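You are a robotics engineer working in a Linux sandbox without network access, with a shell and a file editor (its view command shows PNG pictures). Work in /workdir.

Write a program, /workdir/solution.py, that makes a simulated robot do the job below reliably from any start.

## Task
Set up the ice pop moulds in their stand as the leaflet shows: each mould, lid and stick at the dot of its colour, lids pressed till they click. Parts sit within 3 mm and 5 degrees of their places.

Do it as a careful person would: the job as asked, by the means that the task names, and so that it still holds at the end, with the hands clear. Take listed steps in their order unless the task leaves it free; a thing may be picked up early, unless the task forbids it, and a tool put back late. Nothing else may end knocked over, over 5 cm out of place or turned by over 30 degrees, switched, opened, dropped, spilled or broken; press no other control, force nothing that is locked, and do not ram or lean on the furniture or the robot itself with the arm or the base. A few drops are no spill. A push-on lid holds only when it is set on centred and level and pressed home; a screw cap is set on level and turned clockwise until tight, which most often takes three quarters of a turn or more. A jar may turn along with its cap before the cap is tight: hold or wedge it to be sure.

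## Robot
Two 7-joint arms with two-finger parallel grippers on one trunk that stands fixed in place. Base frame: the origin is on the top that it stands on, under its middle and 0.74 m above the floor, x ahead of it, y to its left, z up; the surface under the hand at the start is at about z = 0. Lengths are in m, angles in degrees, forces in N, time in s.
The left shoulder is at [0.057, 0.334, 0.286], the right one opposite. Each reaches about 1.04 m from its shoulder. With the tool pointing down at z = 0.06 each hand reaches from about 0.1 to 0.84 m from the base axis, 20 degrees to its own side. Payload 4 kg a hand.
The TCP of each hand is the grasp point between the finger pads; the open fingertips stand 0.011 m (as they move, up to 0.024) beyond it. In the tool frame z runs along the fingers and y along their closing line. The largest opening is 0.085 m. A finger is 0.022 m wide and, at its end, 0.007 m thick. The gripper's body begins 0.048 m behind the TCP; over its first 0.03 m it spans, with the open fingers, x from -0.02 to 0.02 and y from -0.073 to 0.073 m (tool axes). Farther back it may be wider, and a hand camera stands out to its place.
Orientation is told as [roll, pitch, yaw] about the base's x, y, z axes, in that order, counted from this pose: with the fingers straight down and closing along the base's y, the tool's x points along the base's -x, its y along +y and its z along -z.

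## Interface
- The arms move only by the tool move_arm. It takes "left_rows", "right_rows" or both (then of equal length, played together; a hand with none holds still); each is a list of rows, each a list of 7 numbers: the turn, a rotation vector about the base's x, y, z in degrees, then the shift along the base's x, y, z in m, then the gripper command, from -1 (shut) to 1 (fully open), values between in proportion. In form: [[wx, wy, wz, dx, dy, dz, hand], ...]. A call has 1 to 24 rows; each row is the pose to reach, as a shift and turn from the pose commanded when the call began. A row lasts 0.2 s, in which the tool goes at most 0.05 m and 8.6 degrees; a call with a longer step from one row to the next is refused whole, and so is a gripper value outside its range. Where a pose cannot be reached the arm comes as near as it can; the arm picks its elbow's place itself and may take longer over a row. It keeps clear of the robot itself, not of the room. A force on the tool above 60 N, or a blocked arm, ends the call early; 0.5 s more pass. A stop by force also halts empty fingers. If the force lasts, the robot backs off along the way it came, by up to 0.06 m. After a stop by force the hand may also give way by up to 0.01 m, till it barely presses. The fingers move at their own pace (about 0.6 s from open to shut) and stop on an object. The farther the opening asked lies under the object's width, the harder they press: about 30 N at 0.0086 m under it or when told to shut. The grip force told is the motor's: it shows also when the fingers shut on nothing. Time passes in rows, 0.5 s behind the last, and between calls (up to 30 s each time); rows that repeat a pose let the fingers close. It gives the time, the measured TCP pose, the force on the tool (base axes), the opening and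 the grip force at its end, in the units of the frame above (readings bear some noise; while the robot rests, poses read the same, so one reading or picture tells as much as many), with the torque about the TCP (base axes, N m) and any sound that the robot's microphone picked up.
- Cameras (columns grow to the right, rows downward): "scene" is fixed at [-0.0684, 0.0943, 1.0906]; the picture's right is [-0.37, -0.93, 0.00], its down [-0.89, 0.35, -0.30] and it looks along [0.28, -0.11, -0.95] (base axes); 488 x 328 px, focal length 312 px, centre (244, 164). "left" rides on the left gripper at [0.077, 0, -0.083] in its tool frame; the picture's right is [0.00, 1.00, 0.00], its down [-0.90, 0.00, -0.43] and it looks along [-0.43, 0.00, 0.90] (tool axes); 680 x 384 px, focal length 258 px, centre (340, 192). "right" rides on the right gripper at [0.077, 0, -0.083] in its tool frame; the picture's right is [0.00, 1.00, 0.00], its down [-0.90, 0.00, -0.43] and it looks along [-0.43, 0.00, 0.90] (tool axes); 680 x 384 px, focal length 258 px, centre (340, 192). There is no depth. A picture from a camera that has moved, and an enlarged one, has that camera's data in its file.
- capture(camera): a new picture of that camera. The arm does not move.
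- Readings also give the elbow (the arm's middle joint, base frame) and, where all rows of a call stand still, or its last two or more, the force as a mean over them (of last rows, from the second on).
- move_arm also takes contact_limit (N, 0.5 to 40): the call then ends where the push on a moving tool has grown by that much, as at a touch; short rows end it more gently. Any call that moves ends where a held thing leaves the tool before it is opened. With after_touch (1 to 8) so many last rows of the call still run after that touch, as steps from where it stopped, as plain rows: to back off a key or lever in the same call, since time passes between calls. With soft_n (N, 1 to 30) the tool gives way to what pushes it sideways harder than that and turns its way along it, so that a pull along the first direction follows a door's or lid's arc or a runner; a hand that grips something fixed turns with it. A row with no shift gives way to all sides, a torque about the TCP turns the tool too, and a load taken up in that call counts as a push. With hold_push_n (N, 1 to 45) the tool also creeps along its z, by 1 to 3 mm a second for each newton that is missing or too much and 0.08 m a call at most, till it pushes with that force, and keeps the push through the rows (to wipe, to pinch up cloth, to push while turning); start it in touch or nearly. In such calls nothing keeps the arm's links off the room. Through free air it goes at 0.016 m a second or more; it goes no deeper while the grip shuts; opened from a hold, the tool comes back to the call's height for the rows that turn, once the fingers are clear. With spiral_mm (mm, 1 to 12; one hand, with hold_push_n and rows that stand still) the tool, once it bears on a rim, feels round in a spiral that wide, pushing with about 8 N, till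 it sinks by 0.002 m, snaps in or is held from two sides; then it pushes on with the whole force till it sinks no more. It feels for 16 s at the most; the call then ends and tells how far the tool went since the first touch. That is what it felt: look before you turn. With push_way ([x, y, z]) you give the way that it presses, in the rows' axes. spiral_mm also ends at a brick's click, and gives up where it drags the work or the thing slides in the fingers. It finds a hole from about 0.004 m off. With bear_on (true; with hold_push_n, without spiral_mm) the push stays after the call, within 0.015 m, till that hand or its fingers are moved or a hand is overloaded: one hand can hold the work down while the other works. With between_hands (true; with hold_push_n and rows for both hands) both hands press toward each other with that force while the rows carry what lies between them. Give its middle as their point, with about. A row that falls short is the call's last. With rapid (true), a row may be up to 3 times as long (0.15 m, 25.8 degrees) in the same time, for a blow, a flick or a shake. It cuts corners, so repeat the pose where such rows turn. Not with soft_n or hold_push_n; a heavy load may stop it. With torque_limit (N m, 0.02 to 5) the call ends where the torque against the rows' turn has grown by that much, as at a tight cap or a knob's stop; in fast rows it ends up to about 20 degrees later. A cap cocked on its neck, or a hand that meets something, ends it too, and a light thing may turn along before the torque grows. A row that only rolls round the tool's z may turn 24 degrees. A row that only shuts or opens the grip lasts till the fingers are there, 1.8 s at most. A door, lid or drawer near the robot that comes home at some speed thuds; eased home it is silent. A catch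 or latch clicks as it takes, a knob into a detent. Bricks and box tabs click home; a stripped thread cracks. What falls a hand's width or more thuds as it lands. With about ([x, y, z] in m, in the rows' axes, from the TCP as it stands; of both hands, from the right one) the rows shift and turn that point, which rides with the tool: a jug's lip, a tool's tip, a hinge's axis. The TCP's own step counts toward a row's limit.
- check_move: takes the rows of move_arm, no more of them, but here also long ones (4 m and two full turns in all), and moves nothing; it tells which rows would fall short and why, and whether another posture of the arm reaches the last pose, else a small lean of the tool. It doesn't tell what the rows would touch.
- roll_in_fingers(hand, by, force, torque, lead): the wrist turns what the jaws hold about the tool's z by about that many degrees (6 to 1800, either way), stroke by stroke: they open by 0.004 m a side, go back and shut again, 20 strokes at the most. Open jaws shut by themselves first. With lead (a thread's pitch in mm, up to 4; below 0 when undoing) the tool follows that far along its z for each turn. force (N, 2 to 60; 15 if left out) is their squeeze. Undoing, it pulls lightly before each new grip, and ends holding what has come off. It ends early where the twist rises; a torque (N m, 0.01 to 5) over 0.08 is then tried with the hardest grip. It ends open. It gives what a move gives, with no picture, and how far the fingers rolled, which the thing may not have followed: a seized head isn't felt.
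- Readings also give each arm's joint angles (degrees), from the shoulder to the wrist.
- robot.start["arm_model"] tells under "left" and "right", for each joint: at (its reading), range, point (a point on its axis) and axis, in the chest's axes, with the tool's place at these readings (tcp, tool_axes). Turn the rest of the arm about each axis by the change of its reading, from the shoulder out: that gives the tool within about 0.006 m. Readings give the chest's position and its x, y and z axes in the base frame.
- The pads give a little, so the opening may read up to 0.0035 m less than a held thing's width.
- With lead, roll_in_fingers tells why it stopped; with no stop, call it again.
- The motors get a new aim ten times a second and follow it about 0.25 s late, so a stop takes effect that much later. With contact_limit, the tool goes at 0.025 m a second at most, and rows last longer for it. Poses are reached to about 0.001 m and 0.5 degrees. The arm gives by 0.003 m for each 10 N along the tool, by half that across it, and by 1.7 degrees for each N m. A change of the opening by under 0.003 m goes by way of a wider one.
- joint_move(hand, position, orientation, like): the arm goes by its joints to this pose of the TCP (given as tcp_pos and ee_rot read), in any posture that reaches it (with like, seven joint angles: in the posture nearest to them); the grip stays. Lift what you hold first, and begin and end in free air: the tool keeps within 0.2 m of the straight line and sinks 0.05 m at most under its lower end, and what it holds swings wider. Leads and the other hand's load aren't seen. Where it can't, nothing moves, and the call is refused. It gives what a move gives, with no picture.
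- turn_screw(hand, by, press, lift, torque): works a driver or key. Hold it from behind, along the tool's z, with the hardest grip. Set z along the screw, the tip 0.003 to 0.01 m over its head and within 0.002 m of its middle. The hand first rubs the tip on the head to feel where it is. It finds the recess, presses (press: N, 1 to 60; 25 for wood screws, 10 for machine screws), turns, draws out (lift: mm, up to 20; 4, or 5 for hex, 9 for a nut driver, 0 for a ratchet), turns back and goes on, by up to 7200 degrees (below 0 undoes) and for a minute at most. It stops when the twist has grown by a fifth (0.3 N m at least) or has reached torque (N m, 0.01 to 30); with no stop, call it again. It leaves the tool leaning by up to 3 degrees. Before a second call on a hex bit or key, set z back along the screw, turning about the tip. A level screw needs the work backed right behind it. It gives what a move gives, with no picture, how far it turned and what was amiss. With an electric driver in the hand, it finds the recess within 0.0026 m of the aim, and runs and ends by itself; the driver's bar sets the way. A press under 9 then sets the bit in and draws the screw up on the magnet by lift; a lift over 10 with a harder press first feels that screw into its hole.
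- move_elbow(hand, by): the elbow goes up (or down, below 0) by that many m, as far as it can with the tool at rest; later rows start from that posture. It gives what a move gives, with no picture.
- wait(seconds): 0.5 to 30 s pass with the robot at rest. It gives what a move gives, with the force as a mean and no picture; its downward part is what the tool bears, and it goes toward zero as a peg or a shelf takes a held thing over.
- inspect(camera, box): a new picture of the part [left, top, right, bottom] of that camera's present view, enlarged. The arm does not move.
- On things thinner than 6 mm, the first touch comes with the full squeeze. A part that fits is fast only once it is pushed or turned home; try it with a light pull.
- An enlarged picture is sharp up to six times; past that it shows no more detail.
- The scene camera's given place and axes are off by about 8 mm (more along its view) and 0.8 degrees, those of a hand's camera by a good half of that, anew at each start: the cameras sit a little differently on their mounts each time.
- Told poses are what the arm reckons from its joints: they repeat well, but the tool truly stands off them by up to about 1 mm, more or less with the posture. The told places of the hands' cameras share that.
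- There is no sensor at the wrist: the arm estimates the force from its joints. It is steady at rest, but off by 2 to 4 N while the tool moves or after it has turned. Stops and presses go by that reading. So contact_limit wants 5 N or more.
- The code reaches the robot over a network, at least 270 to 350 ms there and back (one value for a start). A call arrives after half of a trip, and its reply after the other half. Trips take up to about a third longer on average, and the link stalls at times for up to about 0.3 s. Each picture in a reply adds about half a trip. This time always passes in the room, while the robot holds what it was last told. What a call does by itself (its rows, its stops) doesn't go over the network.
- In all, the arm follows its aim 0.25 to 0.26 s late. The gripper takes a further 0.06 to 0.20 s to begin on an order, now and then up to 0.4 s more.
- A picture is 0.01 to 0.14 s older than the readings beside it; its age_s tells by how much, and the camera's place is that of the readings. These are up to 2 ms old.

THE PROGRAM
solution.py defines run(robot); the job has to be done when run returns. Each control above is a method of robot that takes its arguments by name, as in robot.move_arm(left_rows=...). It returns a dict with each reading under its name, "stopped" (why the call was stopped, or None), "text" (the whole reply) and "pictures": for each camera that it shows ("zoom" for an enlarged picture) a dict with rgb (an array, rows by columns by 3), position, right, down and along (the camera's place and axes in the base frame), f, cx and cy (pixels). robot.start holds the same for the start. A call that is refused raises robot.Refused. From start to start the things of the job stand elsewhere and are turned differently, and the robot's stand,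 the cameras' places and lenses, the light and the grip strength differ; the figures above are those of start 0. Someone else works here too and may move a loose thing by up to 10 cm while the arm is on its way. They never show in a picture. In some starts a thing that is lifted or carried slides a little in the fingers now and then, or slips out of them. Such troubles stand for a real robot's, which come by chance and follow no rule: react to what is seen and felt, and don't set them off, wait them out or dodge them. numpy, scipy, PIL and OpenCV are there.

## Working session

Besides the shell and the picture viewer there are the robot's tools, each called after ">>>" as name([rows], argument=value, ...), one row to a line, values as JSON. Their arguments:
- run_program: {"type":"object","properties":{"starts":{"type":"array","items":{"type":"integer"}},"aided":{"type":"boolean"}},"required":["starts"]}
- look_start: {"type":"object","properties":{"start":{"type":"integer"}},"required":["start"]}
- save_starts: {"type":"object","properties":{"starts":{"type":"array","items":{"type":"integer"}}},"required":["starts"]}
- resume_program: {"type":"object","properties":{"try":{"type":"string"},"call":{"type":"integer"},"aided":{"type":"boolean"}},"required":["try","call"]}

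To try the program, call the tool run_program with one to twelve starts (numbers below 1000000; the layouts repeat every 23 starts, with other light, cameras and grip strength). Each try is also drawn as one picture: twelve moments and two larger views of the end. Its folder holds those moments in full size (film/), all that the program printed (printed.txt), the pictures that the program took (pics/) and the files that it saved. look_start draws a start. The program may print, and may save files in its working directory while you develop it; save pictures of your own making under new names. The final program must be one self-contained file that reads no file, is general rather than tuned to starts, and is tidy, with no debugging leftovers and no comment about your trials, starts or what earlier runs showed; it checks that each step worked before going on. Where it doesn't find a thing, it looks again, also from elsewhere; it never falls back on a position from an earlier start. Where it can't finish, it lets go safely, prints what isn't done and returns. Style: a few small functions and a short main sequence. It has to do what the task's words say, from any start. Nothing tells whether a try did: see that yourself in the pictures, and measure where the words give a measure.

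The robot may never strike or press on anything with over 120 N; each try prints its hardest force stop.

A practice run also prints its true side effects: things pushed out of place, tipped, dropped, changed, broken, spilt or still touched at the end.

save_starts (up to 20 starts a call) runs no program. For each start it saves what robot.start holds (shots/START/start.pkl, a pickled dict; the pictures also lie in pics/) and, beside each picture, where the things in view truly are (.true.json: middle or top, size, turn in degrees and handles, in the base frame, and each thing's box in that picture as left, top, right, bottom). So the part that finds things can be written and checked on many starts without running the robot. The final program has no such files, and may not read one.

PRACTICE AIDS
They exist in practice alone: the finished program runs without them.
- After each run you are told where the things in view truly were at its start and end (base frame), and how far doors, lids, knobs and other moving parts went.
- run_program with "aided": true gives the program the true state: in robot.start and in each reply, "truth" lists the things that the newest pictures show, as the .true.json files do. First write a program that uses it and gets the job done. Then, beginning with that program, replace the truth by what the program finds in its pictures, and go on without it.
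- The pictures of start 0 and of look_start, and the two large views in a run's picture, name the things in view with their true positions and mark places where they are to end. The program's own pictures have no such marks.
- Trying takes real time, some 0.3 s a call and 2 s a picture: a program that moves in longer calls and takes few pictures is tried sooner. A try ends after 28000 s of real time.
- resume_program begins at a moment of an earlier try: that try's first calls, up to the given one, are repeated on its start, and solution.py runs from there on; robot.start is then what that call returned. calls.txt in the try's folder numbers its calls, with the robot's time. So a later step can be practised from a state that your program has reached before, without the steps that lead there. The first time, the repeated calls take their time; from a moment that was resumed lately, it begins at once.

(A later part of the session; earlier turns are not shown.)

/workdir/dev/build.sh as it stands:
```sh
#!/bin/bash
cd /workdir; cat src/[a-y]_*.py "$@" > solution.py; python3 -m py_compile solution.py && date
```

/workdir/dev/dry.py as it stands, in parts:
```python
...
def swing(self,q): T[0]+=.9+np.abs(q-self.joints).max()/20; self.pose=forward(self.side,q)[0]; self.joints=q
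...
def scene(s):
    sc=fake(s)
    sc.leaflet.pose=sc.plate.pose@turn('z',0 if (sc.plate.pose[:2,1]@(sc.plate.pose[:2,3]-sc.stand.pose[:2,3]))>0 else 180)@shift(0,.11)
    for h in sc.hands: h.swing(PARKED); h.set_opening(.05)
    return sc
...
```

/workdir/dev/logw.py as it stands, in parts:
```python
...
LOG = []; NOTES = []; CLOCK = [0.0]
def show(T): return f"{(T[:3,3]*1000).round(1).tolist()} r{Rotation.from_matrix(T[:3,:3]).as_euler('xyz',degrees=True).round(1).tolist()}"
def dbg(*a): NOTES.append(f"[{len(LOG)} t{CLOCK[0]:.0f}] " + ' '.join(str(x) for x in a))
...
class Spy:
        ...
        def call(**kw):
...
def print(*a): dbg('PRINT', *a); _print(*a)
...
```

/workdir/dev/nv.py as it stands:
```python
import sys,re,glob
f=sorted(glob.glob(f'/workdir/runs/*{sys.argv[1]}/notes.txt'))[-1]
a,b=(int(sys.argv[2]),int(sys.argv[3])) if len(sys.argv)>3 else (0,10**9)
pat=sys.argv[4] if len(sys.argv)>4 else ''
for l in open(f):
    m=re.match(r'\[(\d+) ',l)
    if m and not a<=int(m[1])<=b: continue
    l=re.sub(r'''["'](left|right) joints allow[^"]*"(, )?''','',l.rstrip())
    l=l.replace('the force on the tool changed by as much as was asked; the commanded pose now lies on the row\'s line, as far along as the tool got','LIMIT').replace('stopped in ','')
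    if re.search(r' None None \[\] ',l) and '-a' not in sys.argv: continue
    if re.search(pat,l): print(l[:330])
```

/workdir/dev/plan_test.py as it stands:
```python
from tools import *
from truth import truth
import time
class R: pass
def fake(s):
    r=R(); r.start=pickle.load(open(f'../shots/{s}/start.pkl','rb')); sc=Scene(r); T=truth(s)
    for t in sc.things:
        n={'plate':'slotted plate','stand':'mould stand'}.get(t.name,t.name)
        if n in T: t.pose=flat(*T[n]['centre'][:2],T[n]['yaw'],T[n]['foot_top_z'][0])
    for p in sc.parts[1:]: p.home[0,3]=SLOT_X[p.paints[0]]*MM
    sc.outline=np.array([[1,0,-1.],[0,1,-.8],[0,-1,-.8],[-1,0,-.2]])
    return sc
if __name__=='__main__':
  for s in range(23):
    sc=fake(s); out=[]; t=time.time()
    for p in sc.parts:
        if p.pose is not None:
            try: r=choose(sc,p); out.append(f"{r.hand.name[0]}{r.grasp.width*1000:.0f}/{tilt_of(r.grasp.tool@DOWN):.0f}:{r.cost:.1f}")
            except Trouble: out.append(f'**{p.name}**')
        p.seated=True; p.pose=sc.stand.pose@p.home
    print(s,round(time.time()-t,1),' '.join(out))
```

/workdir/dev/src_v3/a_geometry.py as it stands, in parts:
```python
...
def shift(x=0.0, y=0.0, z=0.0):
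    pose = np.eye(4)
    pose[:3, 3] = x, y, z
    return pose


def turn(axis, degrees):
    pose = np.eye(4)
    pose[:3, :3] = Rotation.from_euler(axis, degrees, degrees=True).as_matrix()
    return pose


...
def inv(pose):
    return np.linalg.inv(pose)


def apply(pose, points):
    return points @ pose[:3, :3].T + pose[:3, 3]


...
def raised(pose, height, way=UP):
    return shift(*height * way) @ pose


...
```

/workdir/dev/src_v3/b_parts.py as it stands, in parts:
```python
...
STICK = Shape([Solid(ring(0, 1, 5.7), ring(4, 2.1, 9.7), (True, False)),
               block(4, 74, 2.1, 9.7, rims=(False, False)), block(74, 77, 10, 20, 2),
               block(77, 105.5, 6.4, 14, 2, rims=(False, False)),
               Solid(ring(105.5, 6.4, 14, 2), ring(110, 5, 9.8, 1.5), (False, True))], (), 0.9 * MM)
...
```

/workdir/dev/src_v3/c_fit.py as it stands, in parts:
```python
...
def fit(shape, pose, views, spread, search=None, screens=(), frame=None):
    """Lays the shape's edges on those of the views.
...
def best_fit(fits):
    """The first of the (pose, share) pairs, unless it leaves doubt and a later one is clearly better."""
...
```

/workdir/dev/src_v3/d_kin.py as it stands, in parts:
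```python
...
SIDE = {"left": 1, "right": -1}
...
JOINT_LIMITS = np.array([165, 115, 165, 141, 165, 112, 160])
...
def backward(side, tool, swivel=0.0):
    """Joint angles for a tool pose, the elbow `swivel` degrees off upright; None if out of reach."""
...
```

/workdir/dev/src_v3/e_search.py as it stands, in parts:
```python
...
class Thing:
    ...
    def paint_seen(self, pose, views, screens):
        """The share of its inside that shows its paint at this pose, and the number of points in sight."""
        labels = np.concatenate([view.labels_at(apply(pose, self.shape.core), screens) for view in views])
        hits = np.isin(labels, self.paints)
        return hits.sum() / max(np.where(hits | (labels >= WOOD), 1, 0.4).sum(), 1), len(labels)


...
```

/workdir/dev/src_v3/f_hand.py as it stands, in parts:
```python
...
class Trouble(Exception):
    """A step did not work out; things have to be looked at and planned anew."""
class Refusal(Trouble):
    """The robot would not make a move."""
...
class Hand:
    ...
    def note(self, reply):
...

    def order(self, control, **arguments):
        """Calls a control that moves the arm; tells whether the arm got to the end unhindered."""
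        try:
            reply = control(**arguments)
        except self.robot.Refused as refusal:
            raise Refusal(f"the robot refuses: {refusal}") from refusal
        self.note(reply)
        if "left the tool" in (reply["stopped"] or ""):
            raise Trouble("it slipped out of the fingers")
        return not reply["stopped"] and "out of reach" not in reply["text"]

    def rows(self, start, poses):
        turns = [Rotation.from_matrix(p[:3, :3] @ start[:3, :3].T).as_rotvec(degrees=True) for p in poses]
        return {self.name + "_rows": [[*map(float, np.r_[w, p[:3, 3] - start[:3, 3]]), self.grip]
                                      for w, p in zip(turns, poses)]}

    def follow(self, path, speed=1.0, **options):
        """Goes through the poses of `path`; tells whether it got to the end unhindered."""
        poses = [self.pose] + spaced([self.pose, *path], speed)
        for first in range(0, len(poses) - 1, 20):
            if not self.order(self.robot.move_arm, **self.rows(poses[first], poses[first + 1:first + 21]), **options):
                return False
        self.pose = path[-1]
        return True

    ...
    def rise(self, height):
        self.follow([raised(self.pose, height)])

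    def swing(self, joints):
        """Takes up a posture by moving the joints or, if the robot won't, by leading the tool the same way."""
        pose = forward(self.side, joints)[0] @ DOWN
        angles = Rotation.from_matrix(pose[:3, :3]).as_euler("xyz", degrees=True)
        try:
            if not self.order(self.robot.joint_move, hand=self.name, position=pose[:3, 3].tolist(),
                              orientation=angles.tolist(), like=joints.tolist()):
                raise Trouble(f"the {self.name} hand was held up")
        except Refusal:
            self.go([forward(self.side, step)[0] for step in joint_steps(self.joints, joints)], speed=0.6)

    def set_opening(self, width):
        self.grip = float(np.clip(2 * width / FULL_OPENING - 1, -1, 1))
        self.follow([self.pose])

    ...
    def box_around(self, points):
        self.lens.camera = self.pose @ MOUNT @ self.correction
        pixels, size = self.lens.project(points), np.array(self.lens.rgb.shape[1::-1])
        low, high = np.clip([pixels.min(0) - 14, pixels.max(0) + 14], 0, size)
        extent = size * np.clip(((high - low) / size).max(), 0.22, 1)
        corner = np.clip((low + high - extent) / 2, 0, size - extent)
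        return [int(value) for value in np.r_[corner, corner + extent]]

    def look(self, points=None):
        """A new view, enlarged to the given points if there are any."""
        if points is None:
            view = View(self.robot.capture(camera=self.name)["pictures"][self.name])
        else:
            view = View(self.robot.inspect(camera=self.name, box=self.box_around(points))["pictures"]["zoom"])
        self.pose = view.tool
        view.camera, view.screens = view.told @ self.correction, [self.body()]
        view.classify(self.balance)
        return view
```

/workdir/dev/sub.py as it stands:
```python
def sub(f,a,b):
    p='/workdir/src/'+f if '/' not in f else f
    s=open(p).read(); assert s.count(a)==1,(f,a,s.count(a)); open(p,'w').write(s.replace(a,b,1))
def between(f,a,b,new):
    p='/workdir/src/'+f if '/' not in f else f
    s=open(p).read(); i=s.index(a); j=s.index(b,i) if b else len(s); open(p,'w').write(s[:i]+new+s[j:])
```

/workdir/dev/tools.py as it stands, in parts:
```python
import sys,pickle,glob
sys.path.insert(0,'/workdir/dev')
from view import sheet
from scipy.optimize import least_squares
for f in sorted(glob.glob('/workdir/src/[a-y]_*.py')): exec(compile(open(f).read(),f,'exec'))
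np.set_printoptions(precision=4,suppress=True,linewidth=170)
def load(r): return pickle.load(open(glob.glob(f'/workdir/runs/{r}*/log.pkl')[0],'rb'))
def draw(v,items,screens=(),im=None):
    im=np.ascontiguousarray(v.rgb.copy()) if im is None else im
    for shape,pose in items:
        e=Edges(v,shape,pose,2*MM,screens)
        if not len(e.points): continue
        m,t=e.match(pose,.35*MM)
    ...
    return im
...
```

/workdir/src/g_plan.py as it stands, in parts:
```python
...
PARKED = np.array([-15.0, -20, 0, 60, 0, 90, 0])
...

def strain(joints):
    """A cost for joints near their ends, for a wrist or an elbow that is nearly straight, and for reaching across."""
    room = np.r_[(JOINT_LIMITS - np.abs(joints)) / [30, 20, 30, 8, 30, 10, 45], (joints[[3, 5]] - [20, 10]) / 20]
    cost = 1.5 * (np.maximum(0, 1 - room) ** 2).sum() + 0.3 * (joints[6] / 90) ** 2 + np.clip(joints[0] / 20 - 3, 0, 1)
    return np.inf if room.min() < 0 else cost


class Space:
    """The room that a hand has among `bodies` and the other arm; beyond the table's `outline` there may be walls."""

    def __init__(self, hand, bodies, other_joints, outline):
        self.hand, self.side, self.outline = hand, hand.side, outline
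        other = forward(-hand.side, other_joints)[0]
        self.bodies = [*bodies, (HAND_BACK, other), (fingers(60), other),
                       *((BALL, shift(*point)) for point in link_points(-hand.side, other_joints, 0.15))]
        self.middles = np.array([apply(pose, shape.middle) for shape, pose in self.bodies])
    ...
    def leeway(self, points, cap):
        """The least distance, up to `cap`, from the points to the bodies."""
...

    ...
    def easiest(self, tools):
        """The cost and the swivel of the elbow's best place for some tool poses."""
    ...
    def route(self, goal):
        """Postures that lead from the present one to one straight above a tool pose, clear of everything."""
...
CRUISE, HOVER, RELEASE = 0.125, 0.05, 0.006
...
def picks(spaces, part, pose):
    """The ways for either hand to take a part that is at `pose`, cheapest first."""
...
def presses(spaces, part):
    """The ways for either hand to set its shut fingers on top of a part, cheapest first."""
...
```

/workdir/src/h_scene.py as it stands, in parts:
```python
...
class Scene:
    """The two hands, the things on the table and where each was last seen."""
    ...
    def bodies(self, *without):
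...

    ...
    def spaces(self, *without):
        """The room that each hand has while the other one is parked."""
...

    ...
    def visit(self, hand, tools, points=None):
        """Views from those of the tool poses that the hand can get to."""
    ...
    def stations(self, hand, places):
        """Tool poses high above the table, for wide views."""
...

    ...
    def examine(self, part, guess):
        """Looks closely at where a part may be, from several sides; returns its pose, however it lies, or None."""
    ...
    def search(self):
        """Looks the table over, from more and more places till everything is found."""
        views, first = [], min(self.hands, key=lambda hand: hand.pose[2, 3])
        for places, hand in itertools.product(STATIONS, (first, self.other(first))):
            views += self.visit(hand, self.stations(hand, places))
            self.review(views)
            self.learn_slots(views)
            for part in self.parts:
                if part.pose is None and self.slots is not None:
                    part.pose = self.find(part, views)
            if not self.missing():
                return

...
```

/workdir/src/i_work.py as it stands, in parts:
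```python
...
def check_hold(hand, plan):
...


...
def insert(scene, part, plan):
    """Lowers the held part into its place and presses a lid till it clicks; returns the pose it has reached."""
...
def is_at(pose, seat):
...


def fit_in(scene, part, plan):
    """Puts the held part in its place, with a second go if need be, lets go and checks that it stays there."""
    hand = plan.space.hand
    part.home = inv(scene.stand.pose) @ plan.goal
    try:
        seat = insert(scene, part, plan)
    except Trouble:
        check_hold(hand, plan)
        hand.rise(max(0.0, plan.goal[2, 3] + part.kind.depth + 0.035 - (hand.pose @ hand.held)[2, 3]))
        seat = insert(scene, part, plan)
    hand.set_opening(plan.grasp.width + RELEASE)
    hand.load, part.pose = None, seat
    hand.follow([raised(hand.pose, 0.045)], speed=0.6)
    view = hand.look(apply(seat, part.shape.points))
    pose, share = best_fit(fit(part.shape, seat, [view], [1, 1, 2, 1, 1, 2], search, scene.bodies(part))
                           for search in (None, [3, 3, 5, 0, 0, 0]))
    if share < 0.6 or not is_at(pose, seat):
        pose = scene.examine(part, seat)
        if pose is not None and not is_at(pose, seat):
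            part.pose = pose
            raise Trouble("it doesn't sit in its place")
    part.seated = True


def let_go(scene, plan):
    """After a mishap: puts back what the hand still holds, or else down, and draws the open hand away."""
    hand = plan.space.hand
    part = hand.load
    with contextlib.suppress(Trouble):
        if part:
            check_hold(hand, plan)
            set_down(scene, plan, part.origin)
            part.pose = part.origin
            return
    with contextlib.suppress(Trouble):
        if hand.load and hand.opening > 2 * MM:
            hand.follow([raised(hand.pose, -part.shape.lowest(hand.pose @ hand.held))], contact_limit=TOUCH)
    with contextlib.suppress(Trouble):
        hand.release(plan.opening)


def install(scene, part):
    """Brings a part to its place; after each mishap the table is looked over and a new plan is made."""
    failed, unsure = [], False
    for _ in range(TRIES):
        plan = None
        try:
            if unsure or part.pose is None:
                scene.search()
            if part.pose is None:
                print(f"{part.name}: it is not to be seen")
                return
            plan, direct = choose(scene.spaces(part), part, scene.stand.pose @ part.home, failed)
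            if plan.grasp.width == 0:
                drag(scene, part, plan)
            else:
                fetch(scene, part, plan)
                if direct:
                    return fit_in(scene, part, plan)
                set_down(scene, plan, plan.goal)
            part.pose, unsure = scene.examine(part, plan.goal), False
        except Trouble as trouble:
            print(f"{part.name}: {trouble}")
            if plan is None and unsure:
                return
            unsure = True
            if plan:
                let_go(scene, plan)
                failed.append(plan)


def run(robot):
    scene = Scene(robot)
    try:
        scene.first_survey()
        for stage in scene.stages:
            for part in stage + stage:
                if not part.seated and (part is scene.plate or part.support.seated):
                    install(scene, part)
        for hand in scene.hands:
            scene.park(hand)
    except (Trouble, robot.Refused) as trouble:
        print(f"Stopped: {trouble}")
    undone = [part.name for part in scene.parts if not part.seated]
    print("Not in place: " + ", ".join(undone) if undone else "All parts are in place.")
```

```bash
cd /workdir/dev; cat > mkresume.py <<'E'
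# writes state.py: restores a run's scene at a call and installs only the named parts
import sys,glob,pickle,os
d=sorted(glob.glob(f'/workdir/runs/*{sys.argv[1]}'))[-1]; n=int(sys.argv[2])
S=pickle.load(open(d+'/states.pkl','rb')) if os.path.exists(d+'/states.pkl') else pickle.load(open(d+'/log.pkl','rb'))['states']
open('/workdir/dev/state.py','w').write(f'''
STATE = {S[n]!r}
ONLY = {sys.argv[3:]!r}
def _restore(sc):
    for t in sc.things:
        pose, seated, home = STATE['things'][t.name]; t.pose = None if pose is None else np.array(pose)
        if home is not None: t.seated, t.home = seated, np.array(home)
    for h, (c, b, g) in zip(sc.hands, STATE['hands']): h.correction, h.balance, h.grip = np.array(c), np.array(b), g
    sc.outline, sc.slots = np.array(STATE['outline']), STATE['slots']
    LOG.extend([('pad', {{}}, {{}})] * 30)
    if ONLY: sc.stages = [[p for n in ONLY for p in sc.parts if p.name == n]]
Scene.first_survey = _restore
_init = Scene.__init__
def _ini(sc, robot):
    pics = {{n: robot.capture(camera=n)['pictures'][n] for n in SIDE}}
    robot.start = dict(robot.wait(seconds=0.5), pictures=pics); _init(sc, robot)
Scene.__init__ = _ini
''')
E
python3 mkresume.py 017_start20 281 "orange mould"; cd ..; dev/build.sh dev/logw.py dev/state.py
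```

```text
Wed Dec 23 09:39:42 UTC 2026
```

>>> resume_program(try="017_start20", call=281, aided=true)

```text
start 20: the program ran to its end; ended at 847 s after 121 calls; force stops 0; side effects: none; picture: runs/018_start20/film.png
truly, at the start (base frame, m): mould stand middle [0.25, -0.032, 0.043], turned -89.0 degrees; slotted plate middle [0.429, -0.006, 0.005], turned -86.0 degrees; red mould middle [0.4, 0.248, 0.042], turned 175.0 degrees; red stick middle [0.445, -0.427, 0.06], turned -81.0 degrees; orange mould middle [0.121, 0.066, 0.042], turned 92.0 degrees; orange stick middle [0.433, -0.354, 0.06], turned -81.0 degrees; yellow mould middle [0.488, 0.251, 0.042], turned -91.0 degrees; yellow stick middle [0.451, -0.461, 0.06], turned -81.0 degrees; green mould middle [0.099, 0.187, 0.042], turned -155.0 degrees; green stick middle [0.421, -0.281, 0.06], turned -81.0 degrees; blue mould middle [0.321, 0.228, 0.042], turned 96.0 degrees; blue stick middle [0.439, -0.391, 0.06], turned -81.0 degrees; purple mould middle [0.257, 0.32, 0.042], turned -120.0 degrees; purple stick middle [0.427, -0.318, 0.06], turned -81.0 degrees; red lid middle [0.229, -0.281, 0.011], turned 87.0 degrees; orange lid middle [0.288, -0.398, 0.011], turned -55.0 degrees
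truly, at the end (base frame, m): mould stand middle [0.25, -0.032, 0.043], turned -89.0 degrees; slotted plate middle [0.254, -0.031, 0.079], turned -89.0 degrees; red mould middle [0.252, 0.084, 0.053], turned 90.0 degrees; red stick middle [0.445, -0.427, 0.06], turned -81.0 degrees; orange mould middle [0.253, 0.038, 0.053], turned -89.0 degrees; orange stick middle [0.433, -0.354, 0.06], turned -81.0 degrees; yellow mould middle [0.253, -0.008, 0.053], turned -89.0 degrees; yellow stick middle [0.451, -0.461, 0.06], turned -81.0 degrees; green mould middle [0.254, -0.054, 0.053], turned 91.0 degrees; green stick middle [0.421, -0.281, 0.06], turned -81.0 degrees; blue mould middle [0.255, -0.1, 0.053], turned 91.0 degrees; blue stick middle [0.439, -0.391, 0.06], turned -81.0 degrees; purple mould middle [0.255, -0.146, 0.053], turned -89.0 degrees; purple stick middle [0.427, -0.318, 0.06], turned -81.0 degrees; red lid middle [0.229, -0.281, 0.011], turned 87.0 degrees; orange lid middle [0.288, -0.398, 0.011], turned -55.0 degrees
Not in place: red lid, orange lid, yellow lid, green lid, blue lid, purple lid, red stick, orange stick, yellow stick, green stick, blue stick, purple stick
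t 847 real 240 cpu 24 calls 151
```

```bash
cd /workdir/dev; python3 nv.py 018_start20 0 200 '' -a | grep -v 'fit MOULD\|fit other' | cut -c1-230 | head -40
```

```text
[33 t611] choose ==== orange mould left w0 o0 lean106 cost28.8 at [118.4, 28.7, 10.0] r[8.1, 86.3, 162.2] RELAY [118.4, 118.7, 10.0] r[8.1, 86.3, 162.2]
[41 t632]     left 8.0 row 3 (left hand): LIMIT [] [0.099, 0.0374, 0.0483] F [0.4, -0.4, 2.1] w 0.0
[57 t662] any_pose 3 0.91 paint 0.94 tilt 86 low -0.2
[57 t662] examine orange mould guess [118.4, 118.7, 10.0] r[8.1, 86.3, 162.2] -> [118.2, 116.1, 9.6] r[-1.0, -86.2, -24.4]
[57 t662] examine    TRUE [81.0, 133.0, 13.0] tilt 87 yaw -25.0 got [80.0, 134.0, 12.0]
[57 t662] choose ==== orange mould left w50 o64 lean120 cost19.3 at [118.2, 116.1, 9.6] r[-1.0, -86.2, -24.4] RELAY [634.7, 369.3, 10.7] r[-1.0, -86.2, 25.6]
[63 t681]     left 8.0 None [] [0.0556, 0.1459, 0.0272] F [1.2, -0.3, -1.6] w 0.0643
[72 t698] measure_load [67.6, 0.3, -24.9] r[-0.2, 59.4, 179.9] q[-7.0, 65.0, 1.0, 48.0, -10.0, 99.0, -16.0]
[73 t702]     left 8.0 None [] [0.5723, 0.3399, 0.0273] F [-2.6, 3.2, 4.5] w 0.05
[91 t728] any_pose 4 0.92 paint 0.97 tilt 86 low 0.1
[91 t728] examine orange mould guess [634.7, 369.3, 10.7] r[-1.0, -86.2, 25.6] -> [635.2, 369.6, 10.1] r[-6.8, -86.3, 31.6]
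[91 t728] examine    TRUE [598.0, 352.0, 13.0] tilt 87 yaw 25.0 got [597.0, 352.0, 13.0]
[91 t728] choose ==== orange mould right w50 o64 lean50 cost6.4 at [635.2, 369.6, 10.1] r[-6.8, -86.3, 31.6] RELAY [167.0, 219.2, 1.0] r[0.0, 0.0, 5.8]
[101 t756]     right 8.0 None [] [0.559, 0.3313, 0.025] F [0.4, 0.5, -0.3] w 0.0639
[110 t770] measure_load [60.5, -0.6, 65.4] r[-179.5, 49.6, 0.2] q[50.0, 68.0, -25.0, 46.0, -18.0, 95.0, -57.0]
[111 t773]     right 8.0 None [] [0.1779, 0.2194, 0.0895] F [-1.3, -0.8, 7.1] w 0.05
[127 t804] any_pose 3 0.89 paint 0.90 tilt 0 low -0.2
[127 t804] examine orange mould guess [167.0, 219.2, 1.0] r[0.0, 0.0, 5.8] -> [165.1, 217.8, -0.1] r[0.3, 0.1, 5.3]
[127 t804] examine    TRUE [167.0, 217.0, 42.0] tilt 0 yaw 5.0 got [165.0, 218.0, 42.0]
[127 t804] choose ==== orange mould left w50 o64 lean24 cost2.5 at [165.1, 217.8, -0.1] r[0.3, 0.1, 5.3]
[132 t816]     left 8.0 None [] [0.171, 0.2177, 0.0982] F [-0.9, 2.9, -1.1] w 0.0639
[141 t828] measure_load [35.6, -0.0, 91.6] r[-180.0, 24.4, -0.1] q[63.0, 28.0, -2.0, 93.0, 10.0, 82.0, 21.0]
[141 t828] fit PLATE v1 0.92 d[-0.2, -0.2, 0.1] r[0.0, -0.1, 0.1]
[142 t831]     left 8.0 None [] [0.2534, 0.0324, 0.1857] F [0.6, 0.0, -1.2] w 0.05
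[143 t831] measure_load [35.8, -0.0, 91.5] r[-180.0, 24.4, 0.0] q[64.0, 30.0, -2.0, 96.0, 10.0, 77.0, 19.0]
[143 t831] fit PLATE v2 0.96 d[-0.0, -0.1, 0.0] r[0.0, -0.0, 0.0]
[144 t833]     left 8.0 None [] [0.2534, 0.0322, 0.1855] F [-0.1, -0.2, 0.0] w 0.05
[145 t833] measure_load [35.8, -0.0, 91.5] r[-180.0, 24.4, -0.0] q[64.0, 30.0, -2.0, 95.0, 11.0, 77.0, 19.0]
[145 t833] fit PLATE v3 0.95 d[-0.1, 0.1, 0.0] r[0.0, -0.0, -0.0]
[146 t838]     left 8.0 row 4 (left hand): LIMIT [] [0.2525, 0.0339, 0.1091] F [-2.0, 1.7, -2.1] w 0.05
[151 t847] PRINT Not in place: red lid, orange lid, yellow lid, green lid, blue lid, purple lid, red stick, orange stick, yellow stick, green stick, blue stick, purple stick
```

```bash
cd /workdir/dev; python3 mkresume.py 017_start7 720 "orange lid" "blue mould" "purple mould" "yellow lid"; cd ..; dev/build.sh dev/logw.py dev/state.py
```

```text
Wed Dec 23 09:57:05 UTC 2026
```

>>> resume_program(try="017_start7", call=720, aided=true)

```text
start 7: the program ran to its end; ended at 3363 s after 552 calls; force stops 0; side effects: none; picture: runs/019_start7/film.png
truly, at the start (base frame, m): mould stand middle [0.272, -0.205, 0.043], turned -93.0 degrees; slotted plate middle [0.395, -0.147, 0.005], turned -91.0 degrees; red mould middle [0.3, 0.009, 0.042], turned 15.0 degrees; red stick middle [0.522, -0.514, 0.06], turned -62.0 degrees; orange mould middle [0.082, -0.076, 0.042], turned -141.0 degrees; orange stick middle [0.487, -0.449, 0.06], turned -62.0 degrees; yellow mould middle [0.273, 0.206, 0.042], turned -18.0 degrees; yellow stick middle [0.539, -0.544, 0.06], turned -62.0 degrees; green mould middle [0.228, 0.127, 0.042], turned -36.0 degrees; green stick middle [0.452, -0.384, 0.06], turned -62.0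 degrees; blue mould middle [0.303, 0.093, 0.042], turned 174.0 degrees; blue stick middle [0.505, -0.481, 0.06], turned -62.0 degrees; purple mould middle [0.158, 0.062, 0.042], turned -82.0 degrees; purple stick middle [0.469, -0.416, 0.06], turned -62.0 degrees; red lid middle [0.244, -0.473, 0.011], turned -95.0 degrees; orange lid middle [0.275, -0.567, 0.011], turned 23.0 degrees
truly, at the end (base frame, m): mould stand middle [0.272, -0.205, 0.043], turned -93.0 degrees; slotted plate middle [0.276, -0.206, 0.079], turned -93.0 degrees; red mould middle [0.28, -0.092, 0.053], turned -93.0 degrees; red stick middle [0.522, -0.514, 0.06], turned -62.0 degrees; orange mould middle [0.279, -0.138, 0.053], turned -93.0 degrees; orange stick middle [0.487, -0.449, 0.06], turned -62.0 degrees; yellow mould middle [0.277, -0.184, 0.053], turned -93.0 degrees; yellow stick middle [0.539, -0.544, 0.06], turned -62.0 degrees; green mould middle [0.274, -0.23, 0.053], turned -93.0 degrees; green stick middle [0.452, -0.384, 0.06], turned -62.0 degrees; blue mould middle [0.067, -0.244, 0.013], turned 142.0 degrees; blue stick middle [0.505, -0.481, 0.06], turned -62.0 degrees; purple mould middle [0.271, -0.321, 0.053], turned -93.0 degrees; purple stick middle [0.469, -0.416, 0.06], turned -62.0 degrees; red lid middle [0.28, -0.092, 0.1], turned -93.0 degrees; orange lid middle [0.279, -0.138, 0.1], turned 87.0 degrees
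blue mould: there is no clear way for the right hand
blue mould: there is no clear way for the left hand
blue mould: there is no clear way for the left hand
blue mould: there is no clear way for the right hand
blue mould: there is no clear way for the left hand
blue mould: there is no clear way for the right hand
blue mould: there is no clear way for the left hand
blue mould: there is no clear way for the right hand
blue mould: there is no clear way for the left hand
blue mould: there is no clear way for the right hand
blue mould: there is no clear way for the right hand
blue mould: there is no clear way for the left hand
blue mould: there is no clear way for the left hand
blue mould: there is no clear way for the right hand
blue mould: there is no clear way for the left hand
blue mould: there is no clear way for the right hand
blue mould: there is no clear way for the left hand
blue mould: there is no clear way for the right hand
blue mould: there is no clear way for the left hand
blue mould: there is no clear way for the right hand
Not in place: blue mould, green lid, blue lid, purple lid, red stick, orange stick, yellow stick, green stick, blue stick, purple stick
t 3363 real 1620 cpu 286 calls 582
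```

```bash
cd /workdir/dev; python3 nv.py 019_start7 0 2000 'DROP|PRINT|TRUE|====|REFUSED|thud|Trace' | cut -c1-200; python3 mkresume.py 017_start22 473 "orange lid"; cd ..; dev/build.sh dev/logw.py dev/state.py
```

```text
[33 t1879] choose ==== orange lid right w14 o28 lean12 cost1.0 at [290.4, -158.6, 94.8] r[2.6, -15.9, 78.7]
[53 t1907] choose ==== blue mould right w50 o64 lean50 cost13.3 at [100.6, -269.8, 11.1] r[-0.8, -87.0, -36.7] RELAY [664.4, -466.4, 1.0] r[0.0, 0.0, -97.3]
[66 t1938] PRINT blue mould: there is no clear way for the right hand
[87 t1998] choose ==== blue mould left w50 o64 lean50 cost13.6 at [100.4, -270.4, 11.2] r[-0.5, -87.0, -37.2] RELAY [585.5, -412.2, 1.0] r[0.0, 0.0, 142.2]
[90 t2010] PRINT blue mould: there is no clear way for the left hand
[106 t2055] choose ==== blue mould left w50 o64 lean50 cost14.2 at [100.4, -270.4, 11.2] r[-0.5, -87.0, -37.2] RELAY [253.9, 86.4, 1.0] r[0.0, 0.0, -15.0]
[109 t2068] PRINT blue mould: there is no clear way for the left hand
[125 t2112] choose ==== blue mould right w50 o64 lean50 cost15.3 at [100.4, -270.4, 11.2] r[-0.5, -87.0, -37.2] RELAY [664.4, -466.4, 1.0] r[0.0, 0.0, -97.3]
[126 t2120] PRINT blue mould: there is no clear way for the right hand
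[140 t2160] choose ==== blue mould left w50 o64 lean50 cost16.1 at [100.4, -270.4, 11.2] r[-0.5, -87.0, -37.2] RELAY [585.5, -412.2, 1.0] r[0.0, 0.0, 142.2]
[143 t2174] PRINT blue mould: there is no clear way for the left hand
[159 t2219] choose ==== blue mould right w50 o64 lean50 cost15.9 at [100.4, -270.4, 11.2] r[-0.5, -87.0, -37.2] RELAY [253.9, 86.4, 1.0] r[0.0, 0.0, -15.0]
[160 t2227] PRINT blue mould: there is no clear way for the right hand
[174 t2271] choose ==== blue mould left w50 o64 lean50 cost16.7 at [100.4, -270.4, 11.2] r[-0.5, -87.0, -37.2] RELAY [253.9, 86.4, 1.0] r[0.0, 0.0, -15.0]
[177 t2286] PRINT blue mould: there is no clear way for the left hand
[193 t2331] choose ==== blue mould right w50 o64 lean50 cost17.8 at [100.4, -270.4, 11.2] r[-0.5, -87.0, -37.2] RELAY [664.4, -466.4, 1.0] r[0.0, 0.0, -97.3]
[194 t2341] PRINT blue mould: there is no clear way for the right hand
[208 t2379] choose ==== blue mould left w50 o64 lean50 cost18.6 at [100.4, -270.4, 11.2] r[-0.5, -87.0, -37.2] RELAY [585.5, -412.2, 1.0] r[0.0, 0.0, 142.2]
[211 t2396] PRINT blue mould: there is no clear way for the left hand
[227 t2441] choose ==== blue mould right w50 o64 lean50 cost18.4 at [100.4, -270.4, 11.2] r[-0.5, -87.0, -37.2] RELAY [253.9, 86.4, 1.0] r[0.0, 0.0, -15.0]
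[228 t2449] PRINT blue mould: there is no clear way for the right hand
[230 t2458] choose ==== purple mould left w0 o0 lean86 cost25.1 at [116.1, -85.6, 11.0] r[3.4, 86.4, 121.7] RELAY [206.1, -85.6, 11.0] r[3.4, 86.4, 121.7]
[255 t2508] examine    TRUE [187.0, -46.0, 13.0] tilt 87 yaw -64.0 got [187.0, -47.0, 12.0]
[255 t2508] choose ==== purple mould right w50 o64 lean50 cost9.3 at [205.3, -84.7, 9.5] r[-6.7, -86.3, -57.0] RELAY [664.4, -466.4, 1.0] r[0.0, 0.0, -97.3]
[289 t2584] examine    TRUE [666.0, -465.0, 42.0] tilt 0 yaw -97.0 got [665.0, -466.0, 42.0]
[289 t2584] choose ==== purple mould right w29 o43 lean12 cost2.0 at [664.4, -465.8, 0.4] r[-0.3, 0.2, -97.1]
[315 t2630] choose ==== yellow lid right w50 o64 lean70 cost7.4 at [158.7, -232.9, 7.2] r[0.2, -42.7, 72.4] RELAY [663.6, -473.1, 6.7] r[0.0, -38.0, -97.3]
[346 t2690] examine    TRUE None got [662.0, -477.0, 11.0]
[346 t2690] choose ==== yellow lid right w14 o28 lean0 cost0.7 at [662.1, -477.0, 0.2] r[-0.1, -0.0, -97.3]
[372 t2733] choose ==== blue mould right w50 o64 lean50 cost13.3 at [100.4, -270.4, 11.2] r[-0.5, -87.0, -37.2] RELAY [664.4, -466.4, 1.0] r[0.0, 0.0, -97.3]
[382 t2755] PRINT blue mould: there is no clear way for the right hand
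[403 t2814] choose ==== blue mould left w50 o64 lean50 cost13.6 at [99.6, -270.8, 11.0] r[-0.4, -87.0, -37.6] RELAY [585.5, -412.2, 1.0] r[0.0, 0.0, 142.2]
[406 t2827] PRINT blue mould: there is no clear way for the left hand
[422 t2872] choose ==== blue mould left w50 o64 lean50 cost14.2 at [99.6, -270.8, 11.0] r[-0.4, -87.0, -37.6] RELAY [253.9, 86.4, 1.0] r[0.0, 0.0, -15.0]
[425 t2884] PRINT blue mould: there is no clear way for the left hand
[441 t2930] choose ==== blue mould right w50 o64 lean50 cost15.3 at [99.6, -270.8, 11.0] r[-0.4, -87.0, -37.6] RELAY [664.4, -466.4, 1.0] r[0.0, 0.0, -97.3]
[452 t2961] PRINT blue mould: there is no clear way for the right hand
[473 t3021] choose ==== blue mould left w50 o64 lean50 cost16.0 at [100.7, -271.0, 11.3] r[-0.1, -86.9, -38.0] RELAY [585.5, -412.2, 1.0] r[0.0, 0.0, 142.2]
[476 t3035] PRINT blue mould: there is no clear way for the left hand
[492 t3080] choose ==== blue mould right w50 o64 lean50 cost15.7 at [100.7, -271.0, 11.3] r[-0.1, -86.9, -38.0] RELAY [253.9, 86.4, 1.0] r[0.0, 0.0, -15.0]
[493 t3089] PRINT blue mould: there is no clear way for the right hand
[507 t3129] choose ==== blue mould left w50 o64 lean50 cost16.6 at [100.7, -271.0, 11.3] r[-0.1, -86.9, -38.0] RELAY [253.9, 86.4, 1.0] r[0.0, 0.0, -15.0]
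[510 t3144] PRINT blue mould: there is no clear way for the left hand
[526 t3188] choose ==== blue mould right w50 o64 lean50 cost17.7 at [100.7, -271.0, 11.3] r[-0.1, -86.9, -38.0] RELAY [664.4, -466.4, 1.0] r[0.0, 0.0, -97.3]
[537 t3220] PRINT blue mould: there is no clear way for the right hand
[558 t3279] choose ==== blue mould left w50 o64 lean50 cost18.5 at [100.5, -270.1, 11.0] r[-0.4, -86.9, -37.5] RELAY [585.5, -412.2, 1.0] r[0.0, 0.0, 142.2]
[561 t3293] PRINT blue mould: there is no clear way for the left hand
[577 t3339] choose ==== blue mould right w50 o64 lean50 cost18.3 at [100.5, -270.1, 11.0] r[-0.4, -86.9, -37.5] RELAY [253.9, 86.4, 1.0] r[0.0, 0.0, -15.0]
[578 t3348] PRINT blue mould: there is no clear way for the right hand
[582 t3363] PRINT Not in place: blue mould, green lid, blue lid, purple lid, red stick, orange stick, yellow stick, green stick, blue stick, purple stick
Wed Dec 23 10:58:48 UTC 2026
```

>>> resume_program(try="017_start22", call=473, aided=true)

```text
start 22: the program ran to its end; ended at 1101 s after 67 calls; force stops 0; side effects: none; picture: runs/020_start22/film.png
truly, at the start (base frame, m): mould stand middle [0.22, 0.083, 0.043], turned -95.0 degrees; slotted plate middle [0.392, 0.034, 0.005], turned -90.0 degrees; red mould middle [0.3, 0.307, 0.042], turned 129.0 degrees; red stick middle [0.409, -0.32, 0.06], turned -90.0 degrees; orange mould middle [0.114, 0.232, 0.042], turned -172.0 degrees; orange stick middle [0.409, -0.246, 0.06], turned -90.0 degrees; yellow mould middle [0.378, 0.449, 0.042], turned 140.0 degrees; yellow stick middle [0.409, -0.354, 0.06], turned -90.0 degrees; green mould middle [0.2, 0.401, 0.042], turned -126.0 degrees; green stick middle [0.41, -0.172, 0.06],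 turned -90.0 degrees; blue mould middle [0.398, 0.292, 0.042], turned 20.0 degrees; blue stick middle [0.409, -0.283, 0.06], turned -90.0 degrees; purple mould middle [0.281, 0.465, 0.042], turned 176.0 degrees; purple stick middle [0.41, -0.209, 0.06], turned -90.0 degrees; orange lid middle [0.319, -0.308, 0.011], turned 38.0 degrees; yellow lid middle [0.203, -0.136, 0.011], turned 59.0 degrees
truly, at the end (base frame, m): mould stand middle [0.22, 0.083, 0.043], turned -95.0 degrees; slotted plate middle [0.224, 0.083, 0.079], turned -95.0 degrees; red mould middle [0.234, 0.198, 0.053], turned 85.0 degrees; red stick middle [0.409, -0.32, 0.06], turned -90.0 degrees; orange mould middle [0.23, 0.151, 0.053], turned -94.0 degrees; orange stick middle [0.409, -0.246, 0.06], turned -90.0 degrees; yellow mould middle [0.226, 0.105, 0.053], turned 85.0 degrees; yellow stick middle [0.409, -0.354, 0.06], turned -90.0 degrees; green mould middle [0.222, 0.06, 0.053], turned 85.0 degrees; green stick middle [0.41, -0.172, 0.06], turned -90.0 degrees; blue mould middle [0.218, 0.014, 0.053], turned -95.0 degrees; blue stick middle [0.409, -0.283, 0.06], turned -90.0 degrees; purple mould middle [0.214, -0.032, 0.053], turned 85.0 degrees; purple stick middle [0.41, -0.209, 0.06], turned -90.0 degrees; red lid middle [0.234, 0.198, 0.1], turned 85.0 degrees; orange lid middle [0.23, 0.151, 0.1], turned 86.0 degrees
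orange lid: it slipped out of the fingers
Not in place: yellow lid, green lid, blue lid, purple lid, red stick, orange stick, yellow stick, green stick, blue stick, purple stick
t 1100 real 129 cpu 20 calls 97
```

```bash
cd /workdir/dev; python3 nv.py 020_start22 0 2000 'DROP|PRINT|TRUE|====|REFUSED|thud|Trace' | cut -c1-200
```

```text
[33 t957] choose ==== orange lid left w50 o64 lean160 cost24.3 at [394.9, -17.0, 22.3] r[-179.2, -1.3, 77.8] RELAY [551.6, 417.4, 18.6] r[-180.0, -58.0, -156.5]
[46 t994]     left None stopped (left hand): the held thing left the tool; the commanded pose is now the measured one ['heard: thud'] [0.5552, 0.4158, 0.1191] F [-1.1, 1.4, 1.0] w 0.0
[46 t994] PRINT orange lid: it slipped out of the fingers
[73 t1055] examine    TRUE [405.0, 542.0, 11.0] tilt 0 yaw 74.0 got [406.0, 542.0, 11.0]
[73 t1055] choose ==== orange lid left w14 o28 lean0 cost1.8 at [406.2, 541.9, -0.2] r[-0.1, 0.0, -106.0]
[97 t1100] PRINT Not in place: yellow lid, green lid, blue lid, purple lid, red stick, orange stick, yellow stick, green stick, blue stick, purple stick
```

```bash
cd /workdir/dev; cat > st.py <<'E'
from dry import *
import os
def from_state(name,n):
    d=sorted(glob.glob(f'/workdir/runs/*{name}'))[-1]
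    S=(pickle.load(open(d+'/states.pkl','rb')) if os.path.exists(d+'/states.pkl') else pickle.load(open(d+'/log.pkl','rb'))['states'])[n]
    sc=scene(0)
    for t in sc.things:
        pose,seated,home=S['things'][t.name]; t.pose=None if pose is None else np.array(pose)
        if home is not None: t.seated,t.home=seated,np.array(home)
    sc.outline=np.array(S['outline']); sc.slots=S['slots']; sc.by={t.name:t for t in sc.things}; return sc
E
cat > x6.py <<'E'
from st import *
sc=from_state('017_start7',720); p=sc.by['blue mould']; sp=sc.spaces(p)
for name,P in (('picks',picks(sp,p,p.pose)),('presses',presses(sp,p)[:12])):
  for r in P:
    h=r.space.hand; h.swing(PARKED); h.set_opening(r.opening); goal=raised(p.pose@r.grasp.tool,HOVER,r.way); t=time.time()
    try: Q=Space(h,sc.bodies(),PARKED,sc.outline).route(goal); ok=len(Q)
    except Trouble: ok='NO'
    print(name,h.name,round(r.cost,1),show(goal),backward(h.side,goal,r.space.easiest([goal])[1]).round(),ok,round(time.time()-t,1))
E
python3 x6.py
```

```text
picks left 3.7 [  23.97 -210.92   76.78] rot [-179.95   16.95  142.47] [ 68.  58. -63.  94.  73.  71.  64.] 3 0.4
picks left 6.1 [  15.72 -204.58   72.59] rot [179.95 -26.95 -37.52] [131.  47.  35. 100.   1.  29. -71.] NO 3.3
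picks left 7.3 [  15.72 -204.58   72.59] rot [-179.95   26.95  142.48] [131.  47.  35. 100.   1.  29. 109.] NO 3.5
picks right 7.9 [   8.17 -198.79   66.66] rot [-179.94   36.95  142.49] [129.  37.   0. 132.  11.  48.   4.] 3 0.3
picks left 8.9 [   8.17 -198.79   66.66] rot [-179.94   36.95  142.49] [137.  50.  34. 104.  26.  26.  78.] NO 3.0
picks left 9.2 [   8.17 -198.79   66.66] rot [179.94 -36.95 -37.51] [ 137.   50.   34.  104.   26.   26. -102.] NO 4.3
picks right 10.8 [   8.17 -198.79   66.66] rot [179.94 -36.95 -37.51] [ 157.   43.   38.  132.  -14.   49. -143.] NO 4.3
picks left 13.3 [   1.56 -193.71   59.16] rot [179.94 -46.95 -37.49] [ 142.   54.   31.  105.   49.   30. -130.] NO 4.4
picks right 14.7 [   1.56 -193.71   59.16] rot [179.94 -46.95 -37.49] [ 154.   51.   33.  123.  -11.   58. -149.] NO 5.3
picks left 18.5 [  -3.92 -189.51   50.33] rot [179.92 -56.95 -37.47] [ 127.   57.   -0.  105.   79.   59. -158.] NO 3.7
picks right 19.0 [  -3.92 -189.51   50.33] rot [179.92 -56.95 -37.47] [ 152.   59.   29.  114.   -9.   68. -152.] NO 6.2
presses right 6.1 [  73.67 -200.01   88.06] rot [180.  40.  60.] [ 69.  35.  -0. 130.  -7.  55.  -3.] 3 0.0
presses right 6.3 [ 100.28 -220.46   85.43] rot [180.  40.  60.] [ 64.  35.   0. 132.  -3.  53.  -1.] 3 0.0
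presses left 6.7 [  88.06 -214.41   88.06] rot [180.  40.  30.] [ 45.  50. -33.  98. -27.  35. -75.] 4 0.2
presses left 7.0 [  88.06 -214.41   88.06] rot [-180.  -40. -150.] [ 45.  50. -33.  98. -27.  35. 105.] 4 0.2
presses left 7.5 [  54.01 -214.95   97.92] rot [180.  20.  90.] [ 51.  54. -67. 106.  77.  52. 118.] 3 0.0
presses left 7.7 [  73.67 -200.01   88.06] rot [-180.  -40. -120.] [ 32.  58. -64. 120. 107.  19. -50.] 3 0.0
presses right 7.9 [  73.67 -200.01   88.06] rot [-180.  -40. -120.] [ 27.  56. -66. 130.  30.  65. 120.] 4 0.1
presses left 8.1 [  73.67 -200.01   88.06] rot [180.  40.  60.] [  72.   38.    0.  120. -104.   29.  -34.] 3 0.0
presses left 9.0 [ 114.67 -234.85   85.43] rot [180.  40.  30.] [ 64.  49.   0.  91. -54.  52. -54.] 3 0.0
presses right 9.1 [ 114.67 -234.85   85.43] rot [180.  40.  30.] [ 41.  35.  -0. 134.  -9.  51.  -3.] 3 0.0
presses left 9.2 [ 100.28 -220.46   85.43] rot [180.  40.  60.] [ 70.  40.   0. 115. -96.  30. -41.] 3 0.0
presses right 12.9 [  19.96 -214.41   88.06] rot [180.  40. 150.] [135.  34.  -0. 134.  13.  52.   4.] 3 0.4
```

```bash
cd /workdir/dev; python3 - <<'E'
from sub import *
between('g_plan.py','def strain(','class Space','''def strain(joints):
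    """A cost for joints near their ends, for a nearly straight wrist or elbow, and for reaching round the mast."""
    room = np.r_[(JOINT_LIMITS - np.abs(joints)) / [30, 20, 30, 8, 30, 10, 45], (joints[[3, 5]] - [20, 10]) / 20]
    cost = 1.5 * (np.maximum(0, 1 - room) ** 2).sum() + 0.3 * (joints[6] / 90) ** 2
    return np.inf if room.min() < 0 else cost + np.interp(joints[0], [60, 80, 105, 165], [0, 1, 1, 25])


''')
between('f_hand.py','    def order(self','    def rows(self','''    def call(self, control, **arguments):
        try:
            return getattr(self.robot, control)(**arguments)
        except self.robot.Refused as refusal:
            raise Refusal(f"the robot refuses: {refusal}") from refusal

    def order(self, control, **arguments):
        """Calls a control that moves the arm; tells whether the arm got to the end unhindered."""
        reply = self.call(control, **arguments)
        self.note(reply)
        if "left the tool" in (reply["stopped"] or ""):
            raise Trouble("it slipped out of the fingers")
        return not reply["stopped"] and "out of reach" not in reply["text"]

''')
sub('f_hand.py','self.order(self.robot.move_arm, ','self.order("move_arm", ')
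sub('f_hand.py','self.order(self.robot.joint_move, ','self.order("joint_move", ')
sub('f_hand.py','self.robot.capture(camera=self.name)','self.call("capture", camera=self.name)')
sub('f_hand.py','self.robot.inspect(camera=self.name, box=self.box_around(points))','self.call("inspect", camera=self.name, box=self.box_around(points))')
sub('i_work.py','except (Trouble, robot.Refused) as trouble:','except Trouble as trouble:')
between('i_work.py','def fit_in(','def let_go','''def check_seat(scene, hand, part, seat):
    """Looks whether a part that was let go sits in its place; in doubt, from several sides."""
    view, screens = hand.look(apply(seat, part.shape.points)), scene.bodies(part)
    pose, share = best_fit(fit(part.shape, seat, [view], [1, 1, 2, 1, 1, 2], search, screens)
                           for search in (None, [3, 3, 5, 0, 0, 0]))
    if share < 0.6 or not is_at(pose, seat):
        pose = scene.examine(part, seat)
    if pose is None and part.paint_seen(seat, [view], screens)[0] > 0.5:
        pose = seat
    if not is_at(pose, seat):
        part.pose = pose
        raise Trouble("it doesn't sit in its place")


def fit_in(scene, part, plan):
    """Puts the held part in its place, with a second go if need be, lets go and checks that it stays there."""
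    hand = plan.space.hand
    part.home = inv(scene.stand.pose) @ plan.goal
    try:
        seat = insert(scene, part, plan)
    except Trouble:
        check_hold(hand, plan)
        hand.rise(max(0.0, plan.goal[2, 3] + part.kind.depth + 0.035 - (hand.pose @ hand.held)[2, 3]))
        seat = insert(scene, part, plan)
    hand.set_opening(plan.grasp.width + RELEASE)
    hand.load, part.pose = None, seat
    hand.follow([raised(hand.pose, 0.045)], speed=0.6)
    check_seat(scene, hand, part, seat)
    part.seated = True


''')
sub('h_scene.py','''            views += self.visit(hand, self.stations(hand, places))
''','''            views += self.visit(hand, self.stations(hand, places))
            if not views:
                continue
''')
E
cat > move.py <<'E'


# ==== development: things that seem to have been moved (the belief is shifted)
_choose = choose
MOVE = dict(rnd=None, done=set())
def choose(spaces, part, seat, failed):
    sc = SCENES[-1]
    if MOVE['rnd'] is None: MOVE['rnd'] = np.random.default_rng(int(abs(sc.stand.pose[1, 3]) * 1e6))
    rnd = MOVE['rnd']
    if part.name not in MOVE['done'] and rnd.uniform() < (0.5 if part is sc.plate else 0.22):
        what = sc.stand if rnd.uniform() < 0.5 else sc.block if part.shape is STICK else part
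        group = [what] + (sc.seated() if what is sc.stand else [p for p in sc.parts if p.shape is STICK and not p.seated and p.pose is not None] if what is sc.block else [])
        space = sc.spaces(*group)[0]
        for _ in range(200):
            a, r = rnd.uniform(0, 6.28), rnd.uniform(0.012, 0.09)
            T = shift(r * np.cos(a), r * np.sin(a)) @ what.pose @ turn('z', rnd.normal() * 8) @ inv(what.pose)
            if all(space.leeway(apply(T @ t.pose, t.shape.skin), .02) > .012 for t in group):
                for t in group: t.pose = T @ t.pose
                dbg('MOVE', what.name, round(r * 1000), show(what.pose)); break
        spaces, seat = sc.spaces(part), sc.stand.pose @ part.home
    MOVE['done'].add(part.name)
    return _choose(spaces, part, seat, failed)
SCENES = []
_si = Scene.__init__
def _si2(sc, robot): SCENES.append(sc); _si(sc, robot)
Scene.__init__ = _si2
E
python3 x6.py | head -8; cat > x7.py <<'E'
from st import *
sc=from_state('017_start7',720); p=sc.by['blue mould']; r,d=choose(sc.spaces(p),p,sc.stand.pose@p.home,[]); print(r.space.hand.name,r.grasp.width,r.cost,show(r.goal))
E
python3 x7.py; python3 dry.py "[16,7,5]"; cd ..; dev/build.sh dev/logw.py dev/move.py
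```

```text
picks left 3.7 [  23.97 -210.92   76.78] rot [-179.95   16.95  142.47] [ 68.  58. -63.  94.  73.  71.  64.] 3 0.5
picks right 17.4 [   8.17 -198.79   66.66] rot [-179.94   36.95  142.49] [129.  37.   0. 132.  11.  48.   4.] 3 0.5
picks left 19.7 [   1.56 -193.71   59.16] rot [179.94 -46.95 -37.49] [ 122.   50.   -0.  105.   73.   49. -147.] NO 6.1
picks left 21.1 [   8.17 -198.79   66.66] rot [-179.94   36.95  142.49] [137.  50.  34. 104.  26.  26.  78.] NO 4.3
picks left 21.3 [  15.72 -204.58   72.59] rot [179.95 -26.95 -37.52] [131.  47.  35. 100.   1.  29. -71.] NO 3.9
picks left 21.4 [   8.17 -198.79   66.66] rot [179.94 -36.95 -37.51] [ 137.   50.   34.  104.   26.   26. -102.] NO 4.1
picks left 22.5 [  15.72 -204.58   72.59] rot [-179.95   26.95  142.48] [131.  47.  35. 100.   1.  29. 109.] NO 3.3
picks right 30.9 [   8.17 -198.79   66.66] rot [179.94 -36.95 -37.51] [ 157.   43.   38.  132.  -14.   49. -143.] NO 3.4
left 0.05 21.79340401570232 [206.07  67.06  11.67] rot [  -0.83  -86.95 -146.07]
16 [4, 4, 4, 4] 375 12.9 1 1 3 2 2 1 4 6 2 0 0 0 0 0 0
7 [4, 4, 4, 4] 355 10.0 1 1 4 2 2 2 3 1 1 0 0 1 0 1 1
5 [4, 4, 4, 4] 347 10.5 2 2 4 2 3 1 2 4 1 0 0 0 1 1 1
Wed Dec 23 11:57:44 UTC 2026
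```

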